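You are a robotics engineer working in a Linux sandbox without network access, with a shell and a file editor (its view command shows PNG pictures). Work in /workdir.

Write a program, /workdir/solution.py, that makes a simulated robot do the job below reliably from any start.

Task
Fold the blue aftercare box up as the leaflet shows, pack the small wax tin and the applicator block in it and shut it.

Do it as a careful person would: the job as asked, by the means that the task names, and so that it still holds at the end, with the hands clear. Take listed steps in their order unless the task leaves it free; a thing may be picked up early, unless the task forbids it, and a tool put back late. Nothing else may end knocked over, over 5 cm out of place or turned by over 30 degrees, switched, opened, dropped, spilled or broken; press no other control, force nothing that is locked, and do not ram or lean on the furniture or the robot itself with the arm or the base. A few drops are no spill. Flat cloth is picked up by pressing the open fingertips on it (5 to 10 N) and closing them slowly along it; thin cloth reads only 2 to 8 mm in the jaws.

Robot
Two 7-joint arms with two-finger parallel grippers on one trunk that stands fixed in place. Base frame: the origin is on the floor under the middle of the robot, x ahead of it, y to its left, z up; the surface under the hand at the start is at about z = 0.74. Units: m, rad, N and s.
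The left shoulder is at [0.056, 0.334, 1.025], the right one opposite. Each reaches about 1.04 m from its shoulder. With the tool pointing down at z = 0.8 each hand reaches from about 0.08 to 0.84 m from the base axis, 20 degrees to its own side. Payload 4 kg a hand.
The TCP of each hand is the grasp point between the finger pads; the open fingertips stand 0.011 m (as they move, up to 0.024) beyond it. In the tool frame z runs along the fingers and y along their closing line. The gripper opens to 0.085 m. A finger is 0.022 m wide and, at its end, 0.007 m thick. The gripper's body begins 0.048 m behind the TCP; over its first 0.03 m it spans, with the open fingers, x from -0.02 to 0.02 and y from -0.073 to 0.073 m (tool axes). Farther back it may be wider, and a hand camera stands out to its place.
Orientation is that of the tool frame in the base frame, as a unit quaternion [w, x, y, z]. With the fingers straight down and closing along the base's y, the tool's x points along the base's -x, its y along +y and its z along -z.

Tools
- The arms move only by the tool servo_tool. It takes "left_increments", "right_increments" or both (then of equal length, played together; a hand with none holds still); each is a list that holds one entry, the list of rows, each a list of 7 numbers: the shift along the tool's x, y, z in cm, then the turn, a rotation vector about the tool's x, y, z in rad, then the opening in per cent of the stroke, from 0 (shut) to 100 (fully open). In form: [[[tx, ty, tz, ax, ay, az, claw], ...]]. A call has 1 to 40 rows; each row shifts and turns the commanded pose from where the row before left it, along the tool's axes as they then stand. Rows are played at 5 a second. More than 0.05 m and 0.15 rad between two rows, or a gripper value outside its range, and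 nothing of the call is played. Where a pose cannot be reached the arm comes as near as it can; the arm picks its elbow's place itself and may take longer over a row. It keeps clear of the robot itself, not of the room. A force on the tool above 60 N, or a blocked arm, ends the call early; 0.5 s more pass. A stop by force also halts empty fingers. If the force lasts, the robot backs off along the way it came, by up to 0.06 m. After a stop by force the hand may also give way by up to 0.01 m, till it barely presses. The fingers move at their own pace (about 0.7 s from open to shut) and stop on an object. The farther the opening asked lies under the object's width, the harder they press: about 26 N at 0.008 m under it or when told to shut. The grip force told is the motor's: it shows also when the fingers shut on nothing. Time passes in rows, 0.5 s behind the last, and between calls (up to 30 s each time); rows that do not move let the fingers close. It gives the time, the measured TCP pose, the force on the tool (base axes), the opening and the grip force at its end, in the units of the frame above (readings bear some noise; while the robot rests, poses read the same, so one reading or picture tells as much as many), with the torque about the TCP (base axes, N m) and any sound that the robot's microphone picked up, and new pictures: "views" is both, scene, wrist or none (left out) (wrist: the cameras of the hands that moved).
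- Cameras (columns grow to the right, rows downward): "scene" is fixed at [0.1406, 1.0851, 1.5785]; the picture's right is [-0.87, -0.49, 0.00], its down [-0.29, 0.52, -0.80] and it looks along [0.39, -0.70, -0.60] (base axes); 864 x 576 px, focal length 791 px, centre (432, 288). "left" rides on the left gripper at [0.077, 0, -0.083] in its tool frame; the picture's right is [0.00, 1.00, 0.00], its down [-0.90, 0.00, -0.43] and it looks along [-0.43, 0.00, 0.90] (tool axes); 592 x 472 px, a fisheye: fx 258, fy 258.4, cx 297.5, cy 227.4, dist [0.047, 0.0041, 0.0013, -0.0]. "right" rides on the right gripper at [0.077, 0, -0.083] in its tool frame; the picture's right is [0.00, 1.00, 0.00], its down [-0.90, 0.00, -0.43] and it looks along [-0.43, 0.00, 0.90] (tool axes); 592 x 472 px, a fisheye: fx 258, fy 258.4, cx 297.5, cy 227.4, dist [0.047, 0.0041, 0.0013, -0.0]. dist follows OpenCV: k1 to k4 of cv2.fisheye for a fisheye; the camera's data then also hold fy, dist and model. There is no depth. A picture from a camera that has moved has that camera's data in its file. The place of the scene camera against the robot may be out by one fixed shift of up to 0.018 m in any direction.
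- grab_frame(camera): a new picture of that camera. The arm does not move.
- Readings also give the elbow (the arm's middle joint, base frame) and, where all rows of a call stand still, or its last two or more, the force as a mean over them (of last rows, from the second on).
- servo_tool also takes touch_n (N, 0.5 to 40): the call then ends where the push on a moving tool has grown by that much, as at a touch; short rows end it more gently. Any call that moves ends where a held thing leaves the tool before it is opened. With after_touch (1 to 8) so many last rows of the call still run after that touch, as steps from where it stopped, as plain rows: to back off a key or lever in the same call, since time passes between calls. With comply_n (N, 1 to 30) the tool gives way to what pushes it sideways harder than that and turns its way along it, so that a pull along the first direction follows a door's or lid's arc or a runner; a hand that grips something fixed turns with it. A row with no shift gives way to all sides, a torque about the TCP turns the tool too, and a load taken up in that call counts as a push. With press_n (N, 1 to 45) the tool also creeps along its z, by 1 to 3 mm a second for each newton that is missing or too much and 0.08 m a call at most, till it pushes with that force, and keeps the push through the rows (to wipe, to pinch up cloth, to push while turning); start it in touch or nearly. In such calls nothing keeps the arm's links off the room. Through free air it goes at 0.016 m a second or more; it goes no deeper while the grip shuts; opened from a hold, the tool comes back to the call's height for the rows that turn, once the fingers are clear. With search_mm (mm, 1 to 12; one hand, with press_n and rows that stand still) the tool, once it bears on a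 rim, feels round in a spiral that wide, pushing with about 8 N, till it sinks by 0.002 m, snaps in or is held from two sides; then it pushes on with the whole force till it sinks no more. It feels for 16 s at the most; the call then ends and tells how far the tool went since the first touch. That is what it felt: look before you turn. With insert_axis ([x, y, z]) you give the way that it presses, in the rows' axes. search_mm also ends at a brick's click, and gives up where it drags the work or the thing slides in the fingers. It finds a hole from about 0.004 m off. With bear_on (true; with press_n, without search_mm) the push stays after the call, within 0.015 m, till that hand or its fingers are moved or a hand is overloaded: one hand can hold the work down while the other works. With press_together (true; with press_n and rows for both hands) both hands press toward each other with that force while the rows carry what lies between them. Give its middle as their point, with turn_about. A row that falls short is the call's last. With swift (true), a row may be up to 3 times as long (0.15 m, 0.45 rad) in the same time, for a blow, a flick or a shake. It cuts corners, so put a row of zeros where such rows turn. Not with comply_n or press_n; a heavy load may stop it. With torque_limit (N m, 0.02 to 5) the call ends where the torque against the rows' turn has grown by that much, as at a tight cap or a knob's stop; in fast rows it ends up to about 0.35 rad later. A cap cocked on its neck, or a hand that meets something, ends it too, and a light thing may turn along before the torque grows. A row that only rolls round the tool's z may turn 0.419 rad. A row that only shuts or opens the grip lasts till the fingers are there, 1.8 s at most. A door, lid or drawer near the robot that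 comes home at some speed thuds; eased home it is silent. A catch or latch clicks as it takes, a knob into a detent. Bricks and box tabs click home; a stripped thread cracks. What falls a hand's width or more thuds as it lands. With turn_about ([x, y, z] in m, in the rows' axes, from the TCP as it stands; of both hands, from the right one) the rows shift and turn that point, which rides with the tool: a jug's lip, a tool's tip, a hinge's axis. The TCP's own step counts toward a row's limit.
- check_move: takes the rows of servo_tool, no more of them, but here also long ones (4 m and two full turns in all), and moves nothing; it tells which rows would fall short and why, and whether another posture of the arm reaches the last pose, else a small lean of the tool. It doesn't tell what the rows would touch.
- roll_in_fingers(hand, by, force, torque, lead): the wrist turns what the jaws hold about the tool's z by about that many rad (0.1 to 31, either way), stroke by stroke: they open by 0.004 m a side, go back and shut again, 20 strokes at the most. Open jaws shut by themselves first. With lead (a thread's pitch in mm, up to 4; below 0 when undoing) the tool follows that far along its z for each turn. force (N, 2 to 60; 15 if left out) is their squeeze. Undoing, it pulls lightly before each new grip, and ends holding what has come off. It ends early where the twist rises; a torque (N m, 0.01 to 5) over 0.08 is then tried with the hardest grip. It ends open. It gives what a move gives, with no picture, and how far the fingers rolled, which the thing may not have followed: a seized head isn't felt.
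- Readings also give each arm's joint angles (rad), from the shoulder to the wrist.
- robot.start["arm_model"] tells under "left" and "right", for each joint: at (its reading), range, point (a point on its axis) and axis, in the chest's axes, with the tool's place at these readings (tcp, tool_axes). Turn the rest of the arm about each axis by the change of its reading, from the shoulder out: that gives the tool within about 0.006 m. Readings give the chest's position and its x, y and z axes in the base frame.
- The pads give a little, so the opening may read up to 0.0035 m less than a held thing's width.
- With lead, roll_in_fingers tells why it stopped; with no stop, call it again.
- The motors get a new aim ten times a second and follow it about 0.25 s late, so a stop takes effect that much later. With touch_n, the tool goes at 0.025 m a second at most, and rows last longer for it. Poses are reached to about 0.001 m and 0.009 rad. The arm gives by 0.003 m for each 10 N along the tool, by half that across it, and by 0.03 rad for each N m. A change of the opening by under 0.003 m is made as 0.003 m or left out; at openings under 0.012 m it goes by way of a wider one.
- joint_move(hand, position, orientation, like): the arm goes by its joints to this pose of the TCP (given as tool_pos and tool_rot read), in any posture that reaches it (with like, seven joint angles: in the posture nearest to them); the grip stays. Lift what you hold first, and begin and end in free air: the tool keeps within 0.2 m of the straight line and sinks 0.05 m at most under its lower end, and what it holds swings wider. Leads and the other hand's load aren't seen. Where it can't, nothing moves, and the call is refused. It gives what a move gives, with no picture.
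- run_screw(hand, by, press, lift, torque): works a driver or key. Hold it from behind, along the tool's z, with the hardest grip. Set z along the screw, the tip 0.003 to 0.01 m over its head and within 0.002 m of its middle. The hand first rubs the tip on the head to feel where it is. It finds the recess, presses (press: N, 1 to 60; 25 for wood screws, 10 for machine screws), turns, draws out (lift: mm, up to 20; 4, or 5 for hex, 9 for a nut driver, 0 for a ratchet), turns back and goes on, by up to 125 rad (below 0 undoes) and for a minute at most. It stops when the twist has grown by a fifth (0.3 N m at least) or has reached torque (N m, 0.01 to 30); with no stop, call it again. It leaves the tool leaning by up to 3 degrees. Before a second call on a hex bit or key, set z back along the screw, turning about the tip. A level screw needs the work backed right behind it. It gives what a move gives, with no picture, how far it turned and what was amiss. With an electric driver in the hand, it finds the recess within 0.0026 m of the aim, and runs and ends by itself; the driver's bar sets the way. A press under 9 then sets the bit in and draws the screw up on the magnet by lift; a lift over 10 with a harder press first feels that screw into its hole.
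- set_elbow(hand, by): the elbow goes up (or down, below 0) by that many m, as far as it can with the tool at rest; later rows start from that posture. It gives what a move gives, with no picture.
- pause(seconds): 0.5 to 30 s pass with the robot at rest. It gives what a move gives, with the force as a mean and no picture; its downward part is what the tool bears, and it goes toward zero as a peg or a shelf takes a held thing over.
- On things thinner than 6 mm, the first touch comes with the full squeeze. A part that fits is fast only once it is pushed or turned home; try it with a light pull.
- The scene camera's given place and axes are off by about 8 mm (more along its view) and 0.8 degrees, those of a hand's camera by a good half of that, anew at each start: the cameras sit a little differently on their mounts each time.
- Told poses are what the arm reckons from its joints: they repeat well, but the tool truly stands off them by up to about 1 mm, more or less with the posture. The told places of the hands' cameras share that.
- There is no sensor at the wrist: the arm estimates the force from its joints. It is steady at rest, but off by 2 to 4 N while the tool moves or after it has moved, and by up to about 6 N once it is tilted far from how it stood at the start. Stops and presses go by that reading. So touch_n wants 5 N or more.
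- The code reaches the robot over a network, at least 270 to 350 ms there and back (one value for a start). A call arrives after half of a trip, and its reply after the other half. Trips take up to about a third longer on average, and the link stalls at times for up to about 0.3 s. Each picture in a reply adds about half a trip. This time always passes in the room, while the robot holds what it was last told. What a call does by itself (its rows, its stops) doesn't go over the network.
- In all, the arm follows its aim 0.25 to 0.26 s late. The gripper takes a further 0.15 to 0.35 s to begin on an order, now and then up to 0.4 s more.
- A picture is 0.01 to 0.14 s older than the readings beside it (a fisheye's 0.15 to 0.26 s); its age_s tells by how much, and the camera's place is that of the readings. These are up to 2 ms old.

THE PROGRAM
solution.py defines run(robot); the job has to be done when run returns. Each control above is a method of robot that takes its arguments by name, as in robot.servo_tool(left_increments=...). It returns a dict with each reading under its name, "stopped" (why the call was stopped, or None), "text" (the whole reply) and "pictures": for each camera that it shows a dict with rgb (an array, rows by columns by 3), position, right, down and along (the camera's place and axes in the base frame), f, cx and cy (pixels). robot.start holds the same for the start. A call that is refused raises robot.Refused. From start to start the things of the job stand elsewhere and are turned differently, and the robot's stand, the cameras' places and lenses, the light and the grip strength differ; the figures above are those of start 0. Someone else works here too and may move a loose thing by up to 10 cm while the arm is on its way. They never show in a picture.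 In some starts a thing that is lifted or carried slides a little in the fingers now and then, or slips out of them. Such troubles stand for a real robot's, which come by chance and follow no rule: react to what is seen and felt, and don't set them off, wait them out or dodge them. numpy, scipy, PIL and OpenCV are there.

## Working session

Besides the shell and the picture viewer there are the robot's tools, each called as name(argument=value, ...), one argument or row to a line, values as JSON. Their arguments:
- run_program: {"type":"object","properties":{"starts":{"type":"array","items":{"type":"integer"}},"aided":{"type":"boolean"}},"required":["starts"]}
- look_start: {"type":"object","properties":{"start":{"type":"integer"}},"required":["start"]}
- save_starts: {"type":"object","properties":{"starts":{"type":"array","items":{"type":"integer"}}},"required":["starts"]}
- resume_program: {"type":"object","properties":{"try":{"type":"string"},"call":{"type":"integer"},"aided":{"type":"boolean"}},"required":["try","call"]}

Start 0 reads:
time_s: 0.0
left_tool_pos: [0.51, 0.3653, 1.0192]
left_tool_rot: [0.0, 0.0, 1.0, 0.0]
left_force: [0.0, 0.0, 0.0]
left_ft_torque: [0.0, 0.0, 0.0]
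left_opening: 0.0853
left_finger_force: 0.0
left_joint angles: [-0.784, 0.686, -1.293, 1.47, 0.66, 1.477, 2.634]
left_elbow: [0.239, 0.5219, 1.354]
right_tool_pos: [0.4514, -0.0884, 1.027]
right_tool_rot: [0.0, 0.0, 1.0, 0.0]
right_force: [0.0, 0.0, 0.0]
right_ft_torque: [0.0, 0.0, 0.0]
right_opening: 0.0853
right_finger_force: 0.1
right_joint angles: [0.22, 0.428, -0.506, 1.433, 0.208, 1.333, 2.405]
right_elbow: [0.229, -0.299, 1.4088]
chest position: [0.0001, -0.0001, 1.0248]
chest axes: [[1.0, -0.0002, 0.0], [0.0002, 1.0, 0.0], [0.0, 0.0, 1.0]]
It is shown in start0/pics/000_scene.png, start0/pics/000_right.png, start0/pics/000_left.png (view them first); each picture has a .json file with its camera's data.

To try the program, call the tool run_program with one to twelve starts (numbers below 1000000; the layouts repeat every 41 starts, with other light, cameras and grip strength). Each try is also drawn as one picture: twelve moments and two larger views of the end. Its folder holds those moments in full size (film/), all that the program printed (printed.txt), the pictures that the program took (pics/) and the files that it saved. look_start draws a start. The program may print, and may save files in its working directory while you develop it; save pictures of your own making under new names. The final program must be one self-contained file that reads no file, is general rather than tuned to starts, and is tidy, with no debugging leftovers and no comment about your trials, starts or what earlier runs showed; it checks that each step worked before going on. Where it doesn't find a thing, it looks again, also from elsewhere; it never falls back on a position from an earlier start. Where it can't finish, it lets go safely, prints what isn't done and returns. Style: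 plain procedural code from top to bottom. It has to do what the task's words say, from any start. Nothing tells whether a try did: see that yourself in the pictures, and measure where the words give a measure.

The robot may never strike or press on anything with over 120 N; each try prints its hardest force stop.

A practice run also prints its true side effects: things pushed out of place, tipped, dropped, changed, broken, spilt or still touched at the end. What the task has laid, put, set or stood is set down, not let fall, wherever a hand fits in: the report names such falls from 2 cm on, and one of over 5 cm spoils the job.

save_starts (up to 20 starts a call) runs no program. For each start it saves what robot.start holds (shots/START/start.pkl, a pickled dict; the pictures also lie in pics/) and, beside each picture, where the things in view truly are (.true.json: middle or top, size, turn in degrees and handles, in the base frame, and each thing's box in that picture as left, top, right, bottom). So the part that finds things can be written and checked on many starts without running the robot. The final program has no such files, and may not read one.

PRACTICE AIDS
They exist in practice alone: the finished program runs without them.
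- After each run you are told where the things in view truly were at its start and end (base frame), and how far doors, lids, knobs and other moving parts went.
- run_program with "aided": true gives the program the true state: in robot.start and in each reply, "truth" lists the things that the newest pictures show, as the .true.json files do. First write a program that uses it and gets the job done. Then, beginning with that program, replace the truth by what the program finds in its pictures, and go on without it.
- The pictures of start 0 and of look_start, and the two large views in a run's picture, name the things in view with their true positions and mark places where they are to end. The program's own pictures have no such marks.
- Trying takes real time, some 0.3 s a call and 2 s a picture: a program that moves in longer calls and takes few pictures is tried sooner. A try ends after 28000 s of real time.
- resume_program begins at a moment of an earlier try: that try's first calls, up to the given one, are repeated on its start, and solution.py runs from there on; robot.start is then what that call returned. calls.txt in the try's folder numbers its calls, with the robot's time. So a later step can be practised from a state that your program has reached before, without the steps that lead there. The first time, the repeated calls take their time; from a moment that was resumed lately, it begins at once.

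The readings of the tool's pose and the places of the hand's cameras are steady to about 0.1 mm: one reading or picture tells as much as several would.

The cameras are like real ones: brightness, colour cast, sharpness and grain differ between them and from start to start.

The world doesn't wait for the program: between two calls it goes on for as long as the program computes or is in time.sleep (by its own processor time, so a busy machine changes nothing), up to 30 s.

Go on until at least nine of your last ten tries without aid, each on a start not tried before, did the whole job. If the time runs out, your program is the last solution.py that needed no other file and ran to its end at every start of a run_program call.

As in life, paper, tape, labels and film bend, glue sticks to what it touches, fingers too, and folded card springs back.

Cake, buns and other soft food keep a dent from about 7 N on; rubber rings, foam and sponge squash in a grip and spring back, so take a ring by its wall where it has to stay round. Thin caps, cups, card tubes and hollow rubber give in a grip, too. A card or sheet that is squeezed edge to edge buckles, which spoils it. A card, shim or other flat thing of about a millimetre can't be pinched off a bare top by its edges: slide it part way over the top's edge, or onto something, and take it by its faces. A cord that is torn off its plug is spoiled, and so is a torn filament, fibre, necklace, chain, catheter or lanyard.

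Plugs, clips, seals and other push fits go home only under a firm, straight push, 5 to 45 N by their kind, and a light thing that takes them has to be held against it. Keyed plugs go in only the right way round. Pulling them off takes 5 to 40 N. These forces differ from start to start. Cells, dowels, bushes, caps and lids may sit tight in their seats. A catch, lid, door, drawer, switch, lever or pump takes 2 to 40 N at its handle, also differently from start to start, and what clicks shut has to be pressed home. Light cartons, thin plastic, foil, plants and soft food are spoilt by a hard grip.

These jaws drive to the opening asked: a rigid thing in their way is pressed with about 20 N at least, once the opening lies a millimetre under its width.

```bash
cd /workdir; ls -laR . | head -50; cat start0/pics/*.json; nproc; free -g; python3 -c "import cv2, scipy, numpy; print(cv2.__version__, scipy.__version__, numpy.__version__)"
```

```text
.:
total 16
drwxr-xr-x  4 agent agent 4096 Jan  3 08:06 .
drwxr-xr-x 22 root  root  4096 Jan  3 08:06 ..
drwxr-xr-x  2 agent agent 4096 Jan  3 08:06 pics
drwxr-xr-x  3 agent agent 4096 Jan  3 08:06 start0

./pics:
total 8
drwxr-xr-x 2 agent agent 4096 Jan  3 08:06 .
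drwxr-xr-x 4 agent agent 4096 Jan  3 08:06 ..

./start0:
total 12
drwxr-xr-x 3 agent agent 4096 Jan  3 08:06 .
drwxr-xr-x 4 agent agent 4096 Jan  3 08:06 ..
drwxr-xr-x 2 agent agent 4096 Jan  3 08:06 pics

./start0/pics:
total 1688
drwxr-xr-x 2 agent agent   4096 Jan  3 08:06 .
drwxr-xr-x 3 agent agent   4096 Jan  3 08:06 ..
-rw-r--r-- 1 agent agent    264 Jan  1  1970 000_left.json
-rw-r--r-- 1 agent agent 453309 Jan  1  1970 000_left.png
-rw-r--r-- 1 agent agent    267 Jan  1  1970 000_right.json
-rw-r--r-- 1 agent agent 417923 Jan  1  1970 000_right.png
-rw-r--r-- 1 agent agent    197 Jan  1  1970 000_scene.json
-rw-r--r-- 1 agent agent 828284 Jan  1  1970 000_scene.png
{"position": [0.4322, 0.3657, 1.1029], "right": [0.0011, 1.0, 0.0], "down": [0.9022, -0.001, 0.4313], "along": [0.4313, -0.0004, -0.9022], "f": 258.0, "cx": 297.5, "cy": 227.4, "fy": 258.4, "dist": [0.047, 0.0041, 0.0013, -0.0], "model": "fisheye", "age_s": 0.208}{"position": [0.374, -0.0876, 1.109], "right": [0.0018, 1.0, 0.0001], "down": [0.9026, -0.0017, 0.4306], "along": [0.4306, -0.0007, -0.9026], "f": 258.0, "cx": 297.5, "cy": 227.4, "fy": 258.4, "dist": [0.047, 0.0041, 0.0013, -0.0], "model": "fisheye", "age_s": 0.201}{"position": [0.1406, 1.0851, 1.5785], "right": [-0.8735, -0.4868, 0.0], "down": [-0.292, 0.524, -0.8001], "along": [0.3895, -0.6989, -0.5999], "f": 791.3, "cx": 432.0, "cy": 288.0, "age_s": 0.089}2
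               total        used        free      shared  buff/cache   available
Mem:               3           0           3           0           0           3
Swap:              0           0           0
4.12.0 1.16.1 2.3.5
```

View /workdir/start0/pics/000_scene.png

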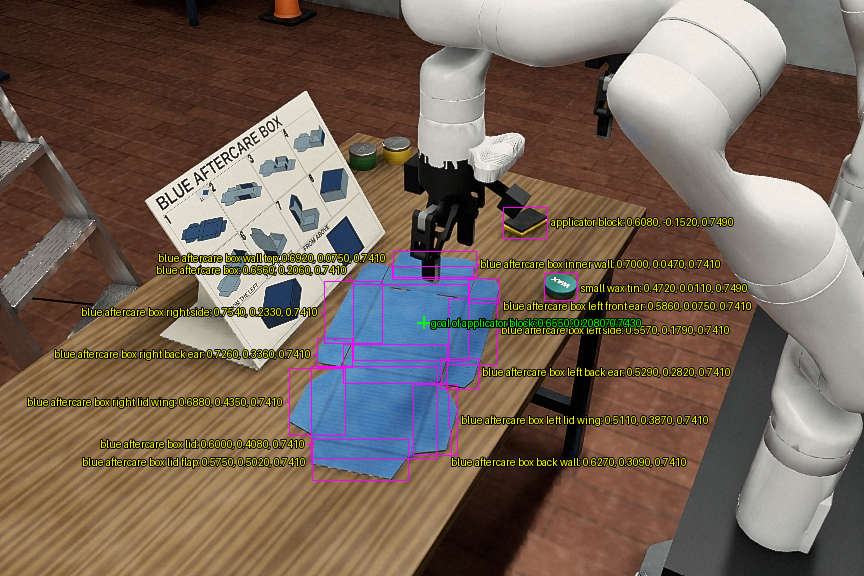

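View /workdir/start0/pics/000_right.png

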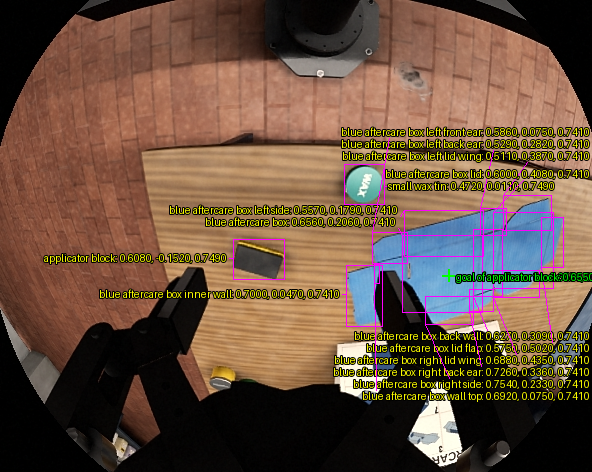

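View /workdir/start0/pics/000_left.png

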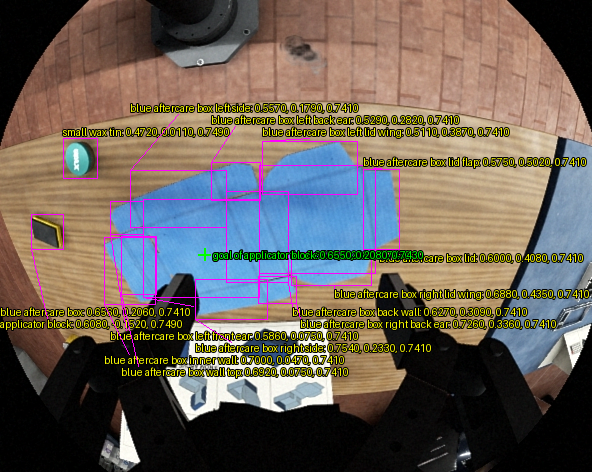

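save_starts(
  starts=[0,1,2,3,4,5,6,7,8,9,10,11,12,13,14,15,16,17,18,19],
)

```text
shots/0: start.pkl, pics/000_scene.true.json, pics/000_right.true.json, pics/000_left.true.json
shots/1: start.pkl, pics/000_scene.true.json, pics/000_right.true.json, pics/000_left.true.json
shots/2: start.pkl, pics/000_scene.true.json, pics/000_right.true.json, pics/000_left.true.json
shots/3: start.pkl, pics/000_scene.true.json, pics/000_right.true.json, pics/000_left.true.json
shots/4: start.pkl, pics/000_scene.true.json, pics/000_right.true.json, pics/000_left.true.json
shots/5: start.pkl, pics/000_scene.true.json, pics/000_right.true.json, pics/000_left.true.json
shots/6: start.pkl, pics/000_scene.true.json, pics/000_right.true.json, pics/000_left.true.json
shots/7: start.pkl, pics/000_scene.true.json, pics/000_right.true.json, pics/000_left.true.json
shots/8: start.pkl, pics/000_scene.true.json, pics/000_right.true.json, pics/000_left.true.json
shots/9: start.pkl, pics/000_scene.true.json, pics/000_right.true.json, pics/000_left.true.json
shots/10: start.pkl, pics/000_scene.true.json, pics/000_right.true.json, pics/000_left.true.json
shots/11: start.pkl, pics/000_scene.true.json, pics/000_right.true.json, pics/000_left.true.json
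shots/12: start.pkl, pics/000_scene.true.json, pics/000_right.true.json, pics/000_left.true.json
shots/13: start.pkl, pics/000_scene.true.json, pics/000_right.true.json, pics/000_left.true.json
shots/14: start.pkl, pics/000_scene.true.json, pics/000_right.true.json, pics/000_left.true.json
shots/15: start.pkl, pics/000_scene.true.json, pics/000_right.true.json, pics/000_left.true.json
shots/16: start.pkl, pics/000_scene.true.json, pics/000_right.true.json, pics/000_left.true.json
shots/17: start.pkl, pics/000_scene.true.json, pics/000_right.true.json, pics/000_left.true.json
shots/18: start.pkl, pics/000_scene.true.json, pics/000_right.true.json, pics/000_left.true.json
shots/19: start.pkl, pics/000_scene.true.json, pics/000_right.true.json, pics/000_left.true.json
```

```bash
cd /workdir; ls -R shots/0; cat shots/0/pics/000_scene.true.json; echo; python3 -c "
import pickle
d=pickle.load(open('shots/0/start.pkl','rb'))
for k,v in d.items():
    if k!='pictures': print(k, ':', v)
for k,v in d['pictures'].items(): print(k, {a:(b if a!='rgb' else b.shape) for a,b in v.items()})
"; pip list 2>/dev/null
```

```text
shots/0:
pics
start.pkl

shots/0/pics:
000_left.json
000_left.png
000_left.true.json
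000_right.json
000_right.png
000_right.true.json
000_scene.json
000_scene.png
000_scene.true.json
{"time_s": 0.0, "things": [{"name": "blue aftercare box", "centre": [0.656, 0.206, 0.741], "size": [0.153, 0.163, 0.003], "yaw": 15.0, "tilt": 0, "foot_top_z": [0.74, 0.743], "box": [353, 284, 468, 360]}, {"name": "small wax tin", "centre": [0.472, 0.011, 0.749], "size": [0.056, 0.056, 0.019], "yaw": -15.0, "tilt": 0, "foot_top_z": [0.74, 0.759], "box": [544, 273, 577, 300]}, {"name": "blue aftercare box inside", "top": [0.655, 0.208, 0.743], "size": [0.126, 0.126], "yaw": 15.0}, {"name": "applicator block", "centre": [0.608, -0.152, 0.749], "size": [0.08, 0.05, 0.019], "yaw": -107.0, "tilt": 0, "foot_top_z": [0.74, 0.759], "box": [503, 207, 547, 238]}, {"name": "blue aftercare box left lid wing", "centre": [0.511, 0.387, 0.741], "handles": [[0.493, 0.394, 0.741]], "moves": "turns", "axis": [-0.27, 0.96, 0.0], "pivot": [0.531, 0.389, 0.741], "now": 0.0, "shut_open": [90.0, 0.0], "box": [413, 384, 457, 455]}, {"name": "blue aftercare box left back ear", "centre": [0.529, 0.282, 0.741], "handles": [[0.533, 0.306, 0.741]], "moves": "turns", "axis": [0.96, 0.27, 0.0], "pivot": [0.536, 0.254, 0.741], "now": 0.0, "shut_open": [90.0, 0.0], "box": [441, 358, 478, 389]}, {"name": "blue aftercare box lid", "centre": [0.6, 0.408, 0.741], "moves": "turns", "axis": [0.96, 0.27, 0.0], "pivot": [0.621, 0.334, 0.741], "now": 0.0, "shut_open": [90.0, 0.0], "box": [311, 366, 437, 458]}, {"name": "blue aftercare box back wall", "centre": [0.627, 0.309, 0.741], "moves": "turns", "axis": [0.96, 0.27, 0.0], "pivot": [0.634, 0.285, 0.741], "now": -0.0, "shut_open": [90.0, 0.0], "box": [343, 344, 447, 383]}, {"name": "blue aftercare box lid flap", "centre": [0.575, 0.502, 0.741], "handles": [[0.571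, 0.515, 0.741]], "moves": "turns", "axis": [0.96, 0.27, 0.0], "pivot": [0.58, 0.481, 0.741], "now": 0.0, "shut_open": [90.0, 0.0], "box": [312, 439, 408, 480]}, {"name": "blue aftercare box right lid wing", "centre": [0.688, 0.435, 0.741], "handles": [[0.7, 0.451, 0.741]], "moves": "turns", "axis": [0.27, -0.96, 0.0], "pivot": [0.67, 0.427, 0.741], "now": 0.0, "shut_open": [90.0, 0.0], "box": [289, 368, 345, 435]}, {"name": "blue aftercare box left side", "centre": [0.557, 0.179, 0.741], "moves": "turns", "axis": [-0.27, 0.96, 0.0], "pivot": [0.582, 0.186, 0.741], "now": -0.0, "shut_open": [90.0, 0.0], "box": [448, 298, 497, 364]}, {"name": "blue aftercare box right back ear", "centre": [0.726, 0.336, 0.741], "handles": [[0.716, 0.356, 0.741]], "moves": "turns", "axis": [0.96, 0.27, 0.0], "pivot": [0.734, 0.309, 0.741], "now": 0.0, "shut_open": [90.0, 0.0], "box": [317, 338, 352, 367]}, {"name": "blue aftercare box left front ear", "centre": [0.586, 0.075, 0.741], "handles": [[0.602, 0.056, 0.741]], "moves": "turns", "axis": [-0.96, -0.27, 0.0], "pivot": [0.578, 0.103, 0.741], "now": -0.0, "shut_open": [90.0, 0.0], "box": [469, 278, 499, 302]}, {"name": "blue aftercare box right side", "centre": [0.754, 0.233, 0.741], "moves": "turns", "axis": [0.27, -0.96, 0.0], "pivot": [0.73, 0.226, 0.741], "now": -0.0, "shut_open": [90.0, 0.0], "box": [324, 281, 382, 343]}, {"name": "blue aftercare box inner wall", "centre": [0.7, 0.047, 0.741], "handles": [[0.704, 0.031, 0.741]], "moves": "turns", "axis": [-0.96, -0.27, 0.0], "pivot": [0.693, 0.072, 0.741], "now": 0.0, "shut_open": [90.0, 0.0], "box": [393, 251, 476, 277]}, {"name": "blue aftercare box wall top", "centre": [0.692, 0.075, 0.741], "moves": "turns", "axis": [-0.96, -0.27, 0.0], "pivot": [0.691, 0.078, 0.741], "now": -0.0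, "shut_open": [90.0, 0.0], "box": [392, 266, 473, 279]}]}
stopped : None
text : time_s: 0.0
left_tool_pos: [0.51, 0.3653, 1.0192]
left_tool_rot: [0.0, 0.0, 1.0, 0.0]
left_force: [0.0, 0.0, 0.0]
left_ft_torque: [0.0, 0.0, 0.0]
left_opening: 0.0853
left_finger_force: 0.0
left_joint angles: [-0.784, 0.686, -1.293, 1.47, 0.66, 1.477, 2.634]
left_elbow: [0.239, 0.5219, 1.354]
right_tool_pos: [0.4514, -0.0884, 1.027]
right_tool_rot: [0.0, 0.0, 1.0, 0.0]
right_force: [0.0, 0.0, 0.0]
right_ft_torque: [0.0, 0.0, 0.0]
right_opening: 0.0853
right_finger_force: 0.1
right_joint angles: [0.22, 0.428, -0.506, 1.433, 0.208, 1.333, 2.405]
right_elbow: [0.229, -0.299, 1.4088]
chest position: [0.0001, -0.0001, 1.0248]
chest axes: [[1.0, -0.0002, 0.0], [0.0002, 1.0, 0.0], [0.0, 0.0, 1.0]]
time_s : 0.0
left_tool_pos : [0.51, 0.3653, 1.0192]
left_tool_rot : [0.0, 0.0, 1.0, 0.0]
left_force : [0.0, 0.0, 0.0]
left_ft_torque : [0.0, 0.0, 0.0]
left_opening : 0.0853
left_finger_force : 0.0
left_joint angles : [-0.784, 0.686, -1.293, 1.47, 0.66, 1.477, 2.634]
left_elbow : [0.239, 0.5219, 1.354]
right_tool_pos : [0.4514, -0.0884, 1.027]
right_tool_rot : [0.0, 0.0, 1.0, 0.0]
right_force : [0.0, 0.0, 0.0]
right_ft_torque : [0.0, 0.0, 0.0]
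right_opening : 0.0853
right_finger_force : 0.1
right_joint angles : [0.22, 0.428, -0.506, 1.433, 0.208, 1.333, 2.405]
right_elbow : [0.229, -0.299, 1.4088]
chest position : [0.0001, -0.0001, 1.0248]
chest axes : [[1.0, -0.0002, 0.0], [0.0002, 1.0, 0.0], [0.0, 0.0, 1.0]]
arm_model : {'left': {'at': [-0.78418, 0.68661, -1.29381, 1.46869, 0.65956, 1.47672, 2.63457], 'range': [[-3.05433, 3.05433], [-2.19911, 2.19911], [-3.05433, 3.05433], [0.03491, 2.53073], [-3.05433, 3.05433], [-2.04204, 2.04204], [-3.05433, 3.05433]], 'point': [[0.06, 0.33, -0.1284], [0.0562, 0.3338, 0.0], [0.1461, 0.4325, 0.1627], [0.2384, 0.5221, 0.3293], [0.4177, 0.4168, 0.3137], [0.5098, 0.3655, 0.3038], [0.5098, 0.3653, 0.1363]], 'axis': [[0.0, 0.0, -1.0], [-0.7062, 0.708, 0.0], [0.4488, 0.4477, 0.7734], [0.3336, 0.719, -0.6097], [0.8705, -0.4832, -0.0936], [0.4854, 0.8743, 0.0004], [0.0006, 0.0002, -1.0]], 'slides': [False, False, False, False, False, False, False], 'tcp': [0.5099, 0.3654, -0.0057], 'tool_axes': [[-1.0, -0.0002, -0.0006], [-0.0002, 1.0, 0.0002], [0.0006, 0.0002, -1.0]]}, 'right': {'at': [0.21939, 0.42761, -0.5058, 1.43309, 0.20822, 1.33396, 2.40524], 'range': [[-3.05433, 3.05433], [-2.19911, 2.19911], [-3.05433, 3.05433], [0.03491, 2.53073], [-3.05433, 3.05433], [-2.04204, 2.04204], [-3.05433, 3.05433]], 'point': [[0.06, -0.33, -0.1284], [0.0612, -0.3352, 0.0], [0.1477, -0.3225, 0.1914], [0.2289, -0.2986, 0.3841], [0.3752, -0.1578, 0.3366], [0.4514, -0.0886, 0.3117], [0.4513, -0.0884, 0.1443]], 'axis': [[0.0, 0.0, 1.0], [-0.2177, 0.976, 0.0], [-0.4048, -0.0903, -0.9099], [-0.6208, 0.7578, 0.201], [-0.7206, -0.6525, 0.2345], [-0.6712, 0.7413, 0.0], [-0.0002, -0.0001, 1.0]], 'slides': [False, False, False, False, False, False, False], 'tcp': [0.4513, -0.0884, 0.0022], 'tool_axes': [[-1.0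, 0.0005, -0.0002], [0.0005, 1.0, 0.0001], [0.0002, 0.0001, -1.0]]}}
scene {'position': array([0.1406, 1.0851, 1.5785]), 'right': array([-0.8735, -0.4868,  0.    ]), 'down': array([-0.292 ,  0.524 , -0.8001]), 'along': array([ 0.3895, -0.6989, -0.5999]), 'f': 791.3, 'cx': 432.0, 'cy': 288.0, 'age_s': 0.089, 'rgb': (576, 864, 3)}
right {'position': array([ 0.374 , -0.0876,  1.109 ]), 'right': array([1.8e-03, 1.0e+00, 1.0e-04]), 'down': array([ 0.9026, -0.0017,  0.4306]), 'along': array([ 4.306e-01, -7.000e-04, -9.026e-01]), 'f': 258.0, 'cx': 297.5, 'cy': 227.4, 'fy': 258.4, 'dist': array([ 0.047 ,  0.0041,  0.0013, -0.    ]), 'model': 'fisheye', 'age_s': 0.201, 'rgb': (472, 592, 3)}
left {'position': array([0.4322, 0.3657, 1.1029]), 'right': array([0.0011, 1.    , 0.    ]), 'down': array([ 0.9022, -0.001 ,  0.4313]), 'along': array([ 4.313e-01, -4.000e-04, -9.022e-01]), 'f': 258.0, 'cx': 297.5, 'cy': 227.4, 'fy': 258.4, 'dist': array([ 0.047 ,  0.0041,  0.0013, -0.    ]), 'model': 'fisheye', 'age_s': 0.208, 'rgb': (472, 592, 3)}
```

View /workdir/shots/0/pics/000_scene.png

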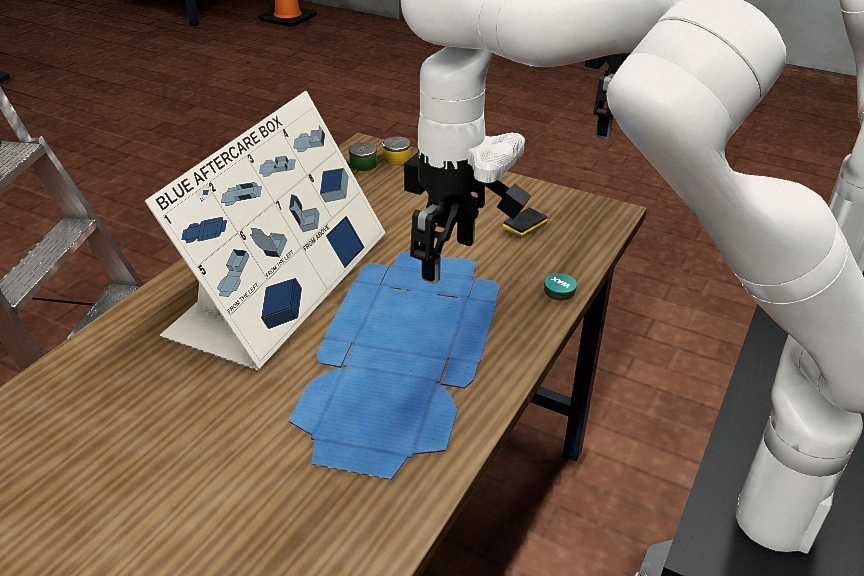

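```bash
cd /workdir; mkdir -p dev; cat > dev/sumry.py <<'E'
import json,glob,sys,pickle
for s in range(int(sys.argv[1]),int(sys.argv[2])):
    T={}
    for f in glob.glob(f'shots/{s}/pics/*.true.json'):
        for t in json.load(open(f))['things']: T[t['name']]=t
    d=pickle.load(open(f'shots/{s}/start.pkl','rb'))
    b=T['blue aftercare box']
    print(s,b['centre'],b['size'],b['yaw'],'| tin',*[T.get('small wax tin',{}).get(k) for k in('centre','size')],'| blk',*[T.get('applicator block',{}).get(k) for k in('centre','size','yaw')], [n for n in T if not n.startswith('blue aft') and n not in('small wax tin','applicator block')], d['left_tool_pos'],d['right_tool_pos'])
E
python3 dev/sumry.py 0 20
python3 - <<'E'
from PIL import Image
W=Image.new('RGB',(4*480,5*320))
for s in range(20):
    W.paste(Image.open(f'/workdir/shots/{s}/pics/000_scene.png').resize((480,320)),((s%4)*480,(s//4)*320))
W.save('/workdir/dev/m.png')
E
```

```text
0 [0.656, 0.206, 0.741] [0.153, 0.163, 0.003] 15.0 | tin [0.472, 0.011, 0.749] [0.056, 0.056, 0.019] | blk [0.608, -0.152, 0.749] [0.08, 0.05, 0.019] -107.0 [] [0.51, 0.3653, 1.0192] [0.4514, -0.0884, 1.027]
1 [0.555, 0.273, 0.741] [0.153, 0.163, 0.003] -19.0 | tin [0.769, -0.037, 0.749] [0.056, 0.056, 0.019] | blk [0.619, -0.041, 0.749] [0.08, 0.05, 0.019] -14.0 [] [0.5161, 0.3468, 1.0319] [0.4455, -0.1156, 1.0444]
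2 [0.586, 0.054, 0.741] [0.153, 0.163, 0.003] 13.0 | tin [0.499, -0.162, 0.749] [0.056, 0.056, 0.019] | blk [0.666, -0.267, 0.749] [0.08, 0.05, 0.019] -116.0 [] [0.5171, 0.1674, 1.0065] [0.4883, -0.2379, 1.0391]
3 [0.661, 0.158, 0.741] [0.153, 0.163, 0.003] 5.0 | tin [0.602, -0.151, 0.749] [0.056, 0.056, 0.019] | blk [0.805, -0.206, 0.749] [0.08, 0.05, 0.019] -46.0 [] [0.4941, 0.2245, 0.9989] [0.5466, -0.2577, 0.9736]
4 [0.565, 0.14, 0.741] [0.153, 0.163, 0.003] -10.0 | tin [0.639, -0.151, 0.749] [0.056, 0.056, 0.019] | blk [0.783, -0.087, 0.749] [0.08, 0.05, 0.019] 9.0 [] [0.4933, 0.2284, 1.0541] [0.5115, -0.1831, 1.0361]
5 [0.638, 0.133, 0.741] [0.153, 0.163, 0.003] 24.0 | tin [0.59, -0.123, 0.749] [0.056, 0.056, 0.019] | blk [0.748, -0.128, 0.749] [0.08, 0.05, 0.019] 90.0 [] [0.4941, 0.2257, 1.0623] [0.4928, -0.2296, 1.026]
6 [0.58, 0.178, 0.741] [0.153, 0.163, 0.003] -14.0 | tin [0.478, -0.188, 0.749] [0.056, 0.056, 0.019] | blk [0.688, -0.17, 0.749] [0.08, 0.05, 0.019] -158.0 [] [0.4925, 0.2285, 0.9802] [0.516, -0.1712, 1.0377]
7 [0.552, 0.183, 0.741] [0.153, 0.163, 0.003] 3.0 | tin [0.586, -0.079, 0.749] [0.056, 0.056, 0.019] | blk [0.718, -0.081, 0.749] [0.08, 0.05, 0.019] 113.0 [] [0.4201, 0.1863, 1.0733] [0.4399, -0.135, 1.0821]
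8 [0.628, 0.048, 0.741] [0.153, 0.163, 0.003] 20.0 | tin [0.84, -0.188, 0.749] [0.056, 0.056, 0.019] | blk [0.603, -0.264, 0.749] [0.08, 0.05, 0.019] 165.0 [] [0.4337, 0.1516, 1.0602] [0.4536, -0.2992, 1.0612]
9 [0.531, 0.193, 0.741] [0.153, 0.163, 0.003] -28.0 | tin [0.537, -0.126, 0.749] [0.056, 0.056, 0.019] | blk [0.71, 0.032, 0.749] [0.08, 0.05, 0.019] 70.0 [] [0.5129, 0.361, 1.0714] [0.4528, -0.0802, 1.0809]
10 [0.57, 0.284, 0.741] [0.153, 0.163, 0.003] -13.0 | tin [0.463, 0.029, 0.749] [0.056, 0.056, 0.019] | blk [0.664, -0.048, 0.749] [0.08, 0.05, 0.019] -113.0 [] [0.4644, 0.4218, 1.0328] [0.5366, -0.0851, 0.9709]
11 [0.435, 0.533, 0.741] [0.153, 0.163, 0.003] 70.0 | tin [0.53, 0.323, 0.749] [0.056, 0.056, 0.019] | blk [0.749, 0.566, 0.749] [0.08, 0.05, 0.019] 104.0 [] [0.3731, 0.5228, 0.9826] [0.3759, 0.007, 1.0599]
12 [0.557, 0.079, 0.741] [0.153, 0.163, 0.003] 30.0 | tin [0.578, -0.169, 0.749] [0.056, 0.056, 0.019] | blk [0.807, -0.169, 0.749] [0.08, 0.05, 0.019] -64.0 [] [0.4434, 0.1195, 1.0479] [0.5009, -0.2113, 1.0029]
13 [0.544, 0.138, 0.741] [0.153, 0.163, 0.003] -21.0 | tin [0.624, -0.183, 0.749] [0.056, 0.056, 0.019] | blk [0.833, -0.067, 0.749] [0.08, 0.05, 0.019] 33.0 [] [0.4795, 0.2553, 1.0584] [0.4968, -0.221, 1.0338]
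14 [0.554, 0.15, 0.741] [0.153, 0.163, 0.003] 26.0 | tin [0.445, -0.064, 0.749] [0.056, 0.056, 0.019] | blk [0.741, -0.135, 0.749] [0.08, 0.05, 0.019] 109.0 [] [0.4298, 0.1636, 1.056] [0.4321, -0.1544, 1.0745]
15 [0.57, 0.059, 0.741] [0.153, 0.163, 0.003] 40.0 | tin [0.646, -0.201, 0.749] [0.056, 0.056, 0.019] | blk [0.472, -0.144, 0.749] [0.08, 0.05, 0.019] 158.0 [] [0.5177, 0.1669, 0.9964] [0.4515, -0.3026, 1.0818]
16 [0.598, 0.251, 0.741] [0.153, 0.163, 0.003] 4.0 | tin [0.649, -0.077, 0.749] [0.056, 0.056, 0.019] | blk [0.749, -0.033, 0.749] [0.08, 0.05, 0.019] -141.0 [] [0.5464, 0.3072, 0.996] [0.4505, -0.6006, 1.0526]
17 [0.619, 0.323, 0.741] [0.153, 0.163, 0.003] 161.0 | tin [0.5, -0.127, 0.749] [0.056, 0.056, 0.019] | blk [0.633, -0.135, 0.749] [0.08, 0.05, 0.019] -20.0 [] [0.5275, 0.4017, 1.0153] [0.5333, -0.1044, 1.0037]
18 [0.59, 0.049, 0.741] [0.153, 0.163, 0.003] 14.0 | tin [0.635, -0.296, 0.749] [0.056, 0.056, 0.019] | blk [0.835, -0.144, 0.749] [0.08, 0.05, 0.019] 97.0 [] [0.449, 0.0986, 1.0691] [0.4946, -0.2271, 1.0439]
19 [0.567, 0.132, 0.741] [0.153, 0.163, 0.003] 20.0 | tin [0.472, -0.208, 0.749] [0.056, 0.056, 0.019] | blk [0.684, -0.127, 0.749] [0.08, 0.05, 0.019] -156.0 [] [0.5236, 0.1456, 0.994] [0.4895, -0.2369, 1.0256]
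```

View /workdir/dev/m.png

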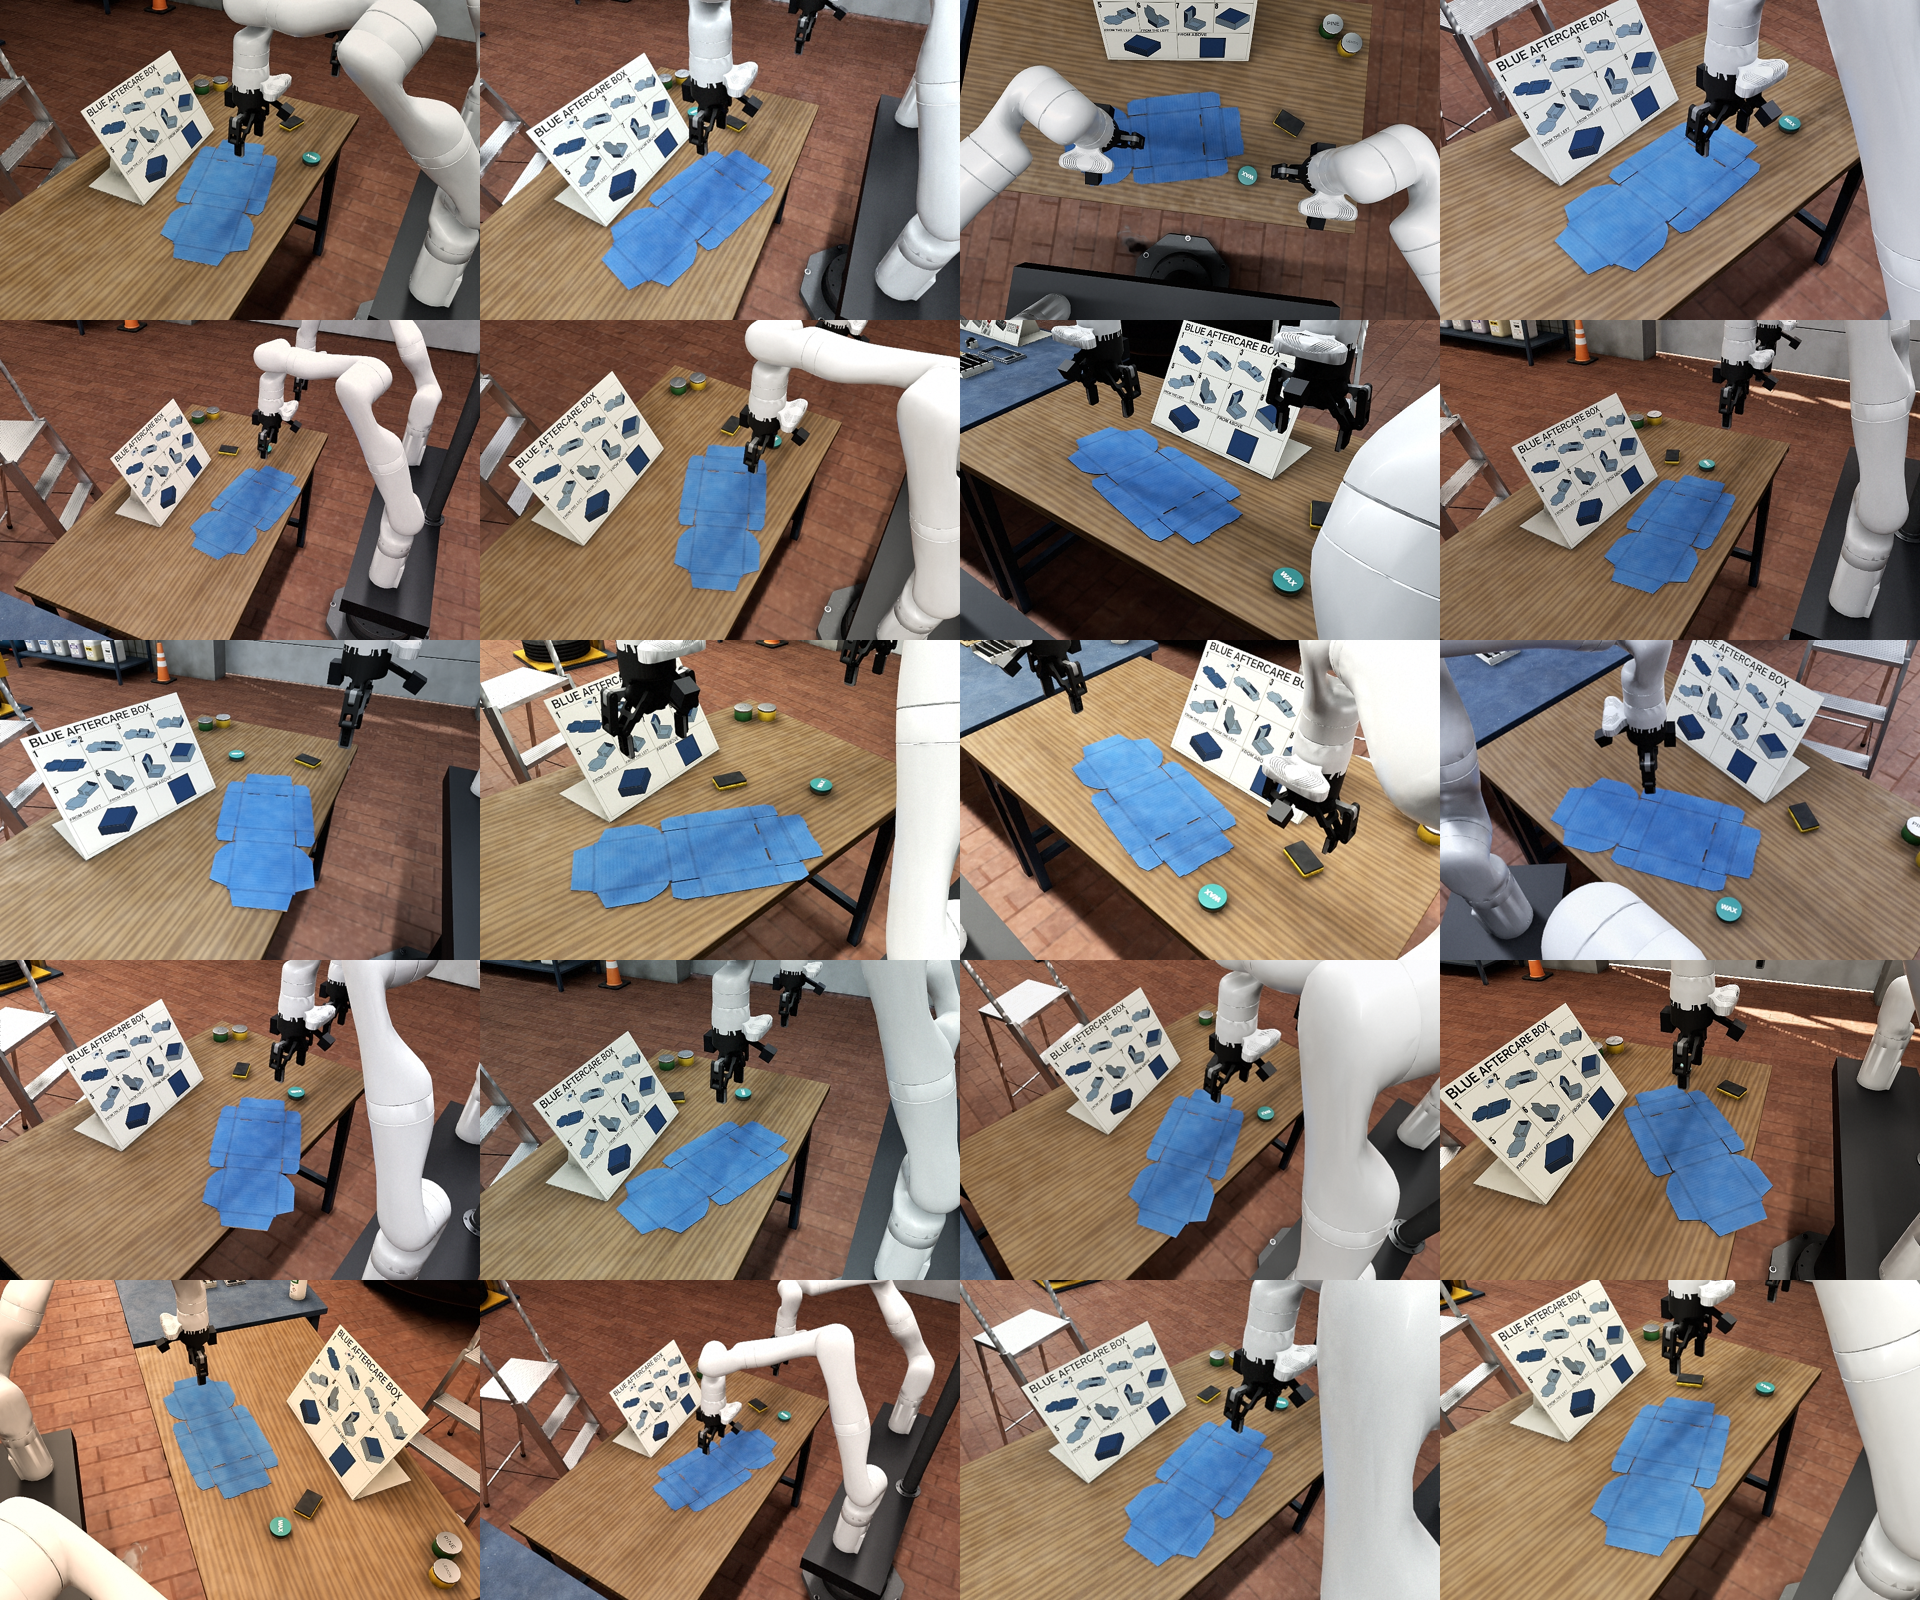

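save_starts(
  starts=[20,21,22,23,24,25,26,27,28,29,30,31,32,33,34,35,36,37,38,39],
)

```text
shots/20: start.pkl, pics/000_scene.true.json, pics/000_right.true.json, pics/000_left.true.json
shots/21: start.pkl, pics/000_scene.true.json, pics/000_right.true.json, pics/000_left.true.json
shots/22: start.pkl, pics/000_scene.true.json, pics/000_right.true.json, pics/000_left.true.json
shots/23: start.pkl, pics/000_scene.true.json, pics/000_right.true.json, pics/000_left.true.json
shots/24: start.pkl, pics/000_scene.true.json, pics/000_right.true.json, pics/000_left.true.json
shots/25: start.pkl, pics/000_scene.true.json, pics/000_right.true.json, pics/000_left.true.json
shots/26: start.pkl, pics/000_scene.true.json, pics/000_right.true.json, pics/000_left.true.json
shots/27: start.pkl, pics/000_scene.true.json, pics/000_right.true.json, pics/000_left.true.json
shots/28: start.pkl, pics/000_scene.true.json, pics/000_right.true.json, pics/000_left.true.json
shots/29: start.pkl, pics/000_scene.true.json, pics/000_right.true.json, pics/000_left.true.json
shots/30: start.pkl, pics/000_scene.true.json, pics/000_right.true.json, pics/000_left.true.json
shots/31: start.pkl, pics/000_scene.true.json, pics/000_right.true.json, pics/000_left.true.json
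shots/32: start.pkl, pics/000_scene.true.json, pics/000_right.true.json, pics/000_left.true.json
shots/33: start.pkl, pics/000_scene.true.json, pics/000_right.true.json, pics/000_left.true.json
shots/34: start.pkl, pics/000_scene.true.json, pics/000_right.true.json, pics/000_left.true.json
shots/35: start.pkl, pics/000_scene.true.json, pics/000_right.true.json, pics/000_left.true.json
shots/36: start.pkl, pics/000_scene.true.json, pics/000_right.true.json, pics/000_left.true.json
shots/37: start.pkl, pics/000_scene.true.json, pics/000_right.true.json, pics/000_left.true.json
shots/38: start.pkl, pics/000_scene.true.json, pics/000_right.true.json, pics/000_left.true.json
shots/39: start.pkl, pics/000_scene.true.json, pics/000_right.true.json, pics/000_left.true.json
```

save_starts(
  starts=[40,41,42,52,58],
)

```text
shots/40: start.pkl, pics/000_scene.true.json, pics/000_right.true.json, pics/000_left.true.json
shots/41: start.pkl, pics/000_scene.true.json, pics/000_right.true.json, pics/000_left.true.json
shots/42: start.pkl, pics/000_scene.true.json, pics/000_right.true.json, pics/000_left.true.json
shots/52: start.pkl, pics/000_scene.true.json, pics/000_right.true.json, pics/000_left.true.json
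shots/58: start.pkl, pics/000_scene.true.json, pics/000_right.true.json, pics/000_left.true.json
```

```bash
cd /workdir; python3 dev/sumry.py 20 43 | sed 's/\[0.153, 0.163, 0.003\]//; s/\[0.056, 0.056, 0.019\]//; s/\[0.08, 0.05, 0.019\]//';  python3 dev/sumry.py 52 53;  python3 dev/sumry.py 58 59
python3 - <<'E'
from PIL import Image
a=Image.open(f'/workdir/shots/8/pics/000_scene.png').crop((20,80,400,400)).resize((1520,1280),Image.LANCZOS)
a.save('/workdir/dev/m.png')
E
```

```text
20 [0.557, 0.277, 0.741]  29.0 | tin [0.471, 0.005, 0.749]  | blk [0.647, -0.011, 0.749]  26.0 [] [0.5108, 0.3636, 1.018] [0.4539, -0.0762, 1.0298]
21 [0.504, 0.112, 0.741]  -8.0 | tin [0.655, -0.247, 0.749]  | blk [0.46, -0.175, 0.749]  110.0 ['leaflet'] [0.5283, 0.1248, 0.9988] [0.484, -0.2468, 0.9888]
22 [0.533, 0.155, 0.741]  -13.0 | tin [0.521, -0.143, 0.749]  | blk [0.746, -0.114, 0.749]  -23.0 [] [0.5279, 0.3382, 1.015] [0.5165, -0.1683, 1.0116]
23 [0.561, 0.135, 0.741]  -11.0 | tin [0.501, -0.137, 0.749]  | blk [0.749, -0.053, 0.749]  140.0 [] [0.4715, 0.2704, 1.0479] [0.5109, -0.185, 1.0489]
24 [0.664, 0.17, 0.741]  9.0 | tin [0.692, -0.213, 0.749]  | blk [0.769, -0.055, 0.749]  -136.0 [] [0.514, 0.1758, 1.0444] [0.42, -0.1876, 1.0674]
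25 [0.558, 0.184, 0.741]  -13.0 | tin [0.72, -0.033, 0.749]  | blk [0.585, -0.151, 0.749]  113.0 [] [0.5134, 0.302, 1.0499] [0.523, -0.1484, 1.0046]
26 [0.497, 0.126, 0.741]  -11.0 | tin [0.715, 0.011, 0.749]  | blk [0.743, -0.105, 0.749]  74.0 [] [0.451, 0.3037, 1.0817] [0.4265, -0.1716, 1.0803]
27 [0.679, 0.252, 0.741]  20.0 | tin [0.676, -0.077, 0.749]  | blk [0.769, -0.185, 0.749]  -123.0 [] [0.4779, 0.2584, 1.0311] [0.3331, -0.5474, 1.0619]
28 [0.549, 0.133, 0.741]  -16.0 | tin [0.697, -0.124, 0.749]  | blk [0.721, -0.023, 0.749]  -125.0 [] [0.466, 0.2794, 1.0091] [0.3318, -0.5482, 1.0706]
29 [0.573, 0.044, 0.741]  -41.0 | tin [0.477, -0.257, 0.749]  | blk [0.67, -0.218, 0.749]  -150.0 [] [0.5198, 0.1574, 1.0221] [0.4705, -0.2723, 1.0356]
30 [0.679, 0.335, 0.741]  -178.0 | tin [0.72, -0.085, 0.749]  | blk [0.561, -0.094, 0.749]  8.0 [] [0.495, 0.3209, 1.0266] [0.5331, -0.1063, 1.0104]
31 [0.625, 0.091, 0.741]  9.0 | tin [0.776, -0.106, 0.749]  | blk [0.605, -0.168, 0.749]  -163.0 [] [0.4881, 0.2374, 1.0031] [0.492, -0.232, 1.0585]
32 [0.597, 0.194, 0.741]  32.0 | tin [0.53, -0.14, 0.749]  | blk [0.682, -0.153, 0.749]  -171.0 [] [0.5265, 0.2839, 0.9792] [0.5213, -0.1523, 1.0126]
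33 [0.556, 0.157, 0.741]  14.0 | tin [0.667, -0.139, 0.749]  | blk [0.824, -0.034, 0.749]  64.0 ['leaflet'] [0.5321, 0.3536, 1.0634] [0.3336, -0.5453, 1.0587]
34 [0.671, 0.13, 0.741]  -8.0 | tin [0.56, -0.155, 0.749]  | blk [0.66, -0.31, 0.749]  -73.0 [] [0.4317, 0.159, 1.0799] [0.4814, -0.2527, 0.9931]
35 [0.532, 0.131, 0.741]  -29.0 | tin [0.706, -0.159, 0.749]  | blk [0.489, -0.188, 0.749]  -23.0 [] [0.4154, 0.1979, 1.078] [0.5431, -0.3127, 0.9742]
36 [0.704, 0.28, 0.741]  28.0 | tin [0.547, -0.032, 0.749]  | blk [0.531, 0.061, 0.749]  146.0 [] [0.4443, 0.3137, 1.0562] [0.448, -0.1037, 1.0768]
37 [0.559, 0.187, 0.741]  7.0 | tin [0.618, -0.05, 0.749]  | blk [0.731, -0.129, 0.749]  178.0 [] [0.4781, 0.2589, 1.0067] [0.4467, -0.1089, 1.0572]
38 [0.509, 0.204, 0.741]  168.0 | tin [0.624, -0.206, 0.749]  | blk [0.707, -0.09, 0.749]  -70.0 [] [0.461, 0.2879, 1.0604] [0.5125, -0.1819, 1.0312]
39 [0.627, 0.046, 0.741]  -5.0 | tin [0.817, -0.063, 0.749]  | blk [0.774, -0.19, 0.749]  13.0 [] [0.5191, 0.1597, 0.9757] [0.3034, -0.5784, 1.0653]
40 [0.622, 0.172, 0.741]  22.0 | tin [0.457, -0.061, 0.749]  | blk [0.565, -0.099, 0.749]  -113.0 [] [0.489, 0.2369, 1.0212] [0.5033, -0.2048, 1.0223]
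41 [0.656, 0.206, 0.741]  15.0 | tin [0.472, 0.011, 0.749]  | blk [0.608, -0.152, 0.749]  -107.0 [] [0.4719, 0.2695, 1.0012] [0.5377, -0.0782, 0.9958]
42 [0.556, 0.273, 0.741]  -19.0 | tin [0.769, -0.037, 0.749]  | blk [0.619, -0.041, 0.749]  -14.0 [] [0.4232, 0.3414, 1.0736] [0.4607, -0.5857, 1.0812]
52 [0.435, 0.533, 0.741] [0.153, 0.163, 0.003] 70.0 | tin [0.53, 0.323, 0.749] [0.056, 0.056, 0.019] | blk [0.749, 0.566, 0.749] [0.08, 0.05, 0.019] 104.0 [] [0.3791, 0.4624, 0.9847] [0.3729, 0.05, 1.0521]
58 [0.619, 0.323, 0.741] [0.153, 0.163, 0.003] 161.0 | tin [0.5, -0.127, 0.749] [0.056, 0.056, 0.019] | blk [0.633, -0.135, 0.749] [0.08, 0.05, 0.019] -20.0 [] [0.5119, 0.3047, 0.9919] [0.453, -0.0744, 1.029]
```

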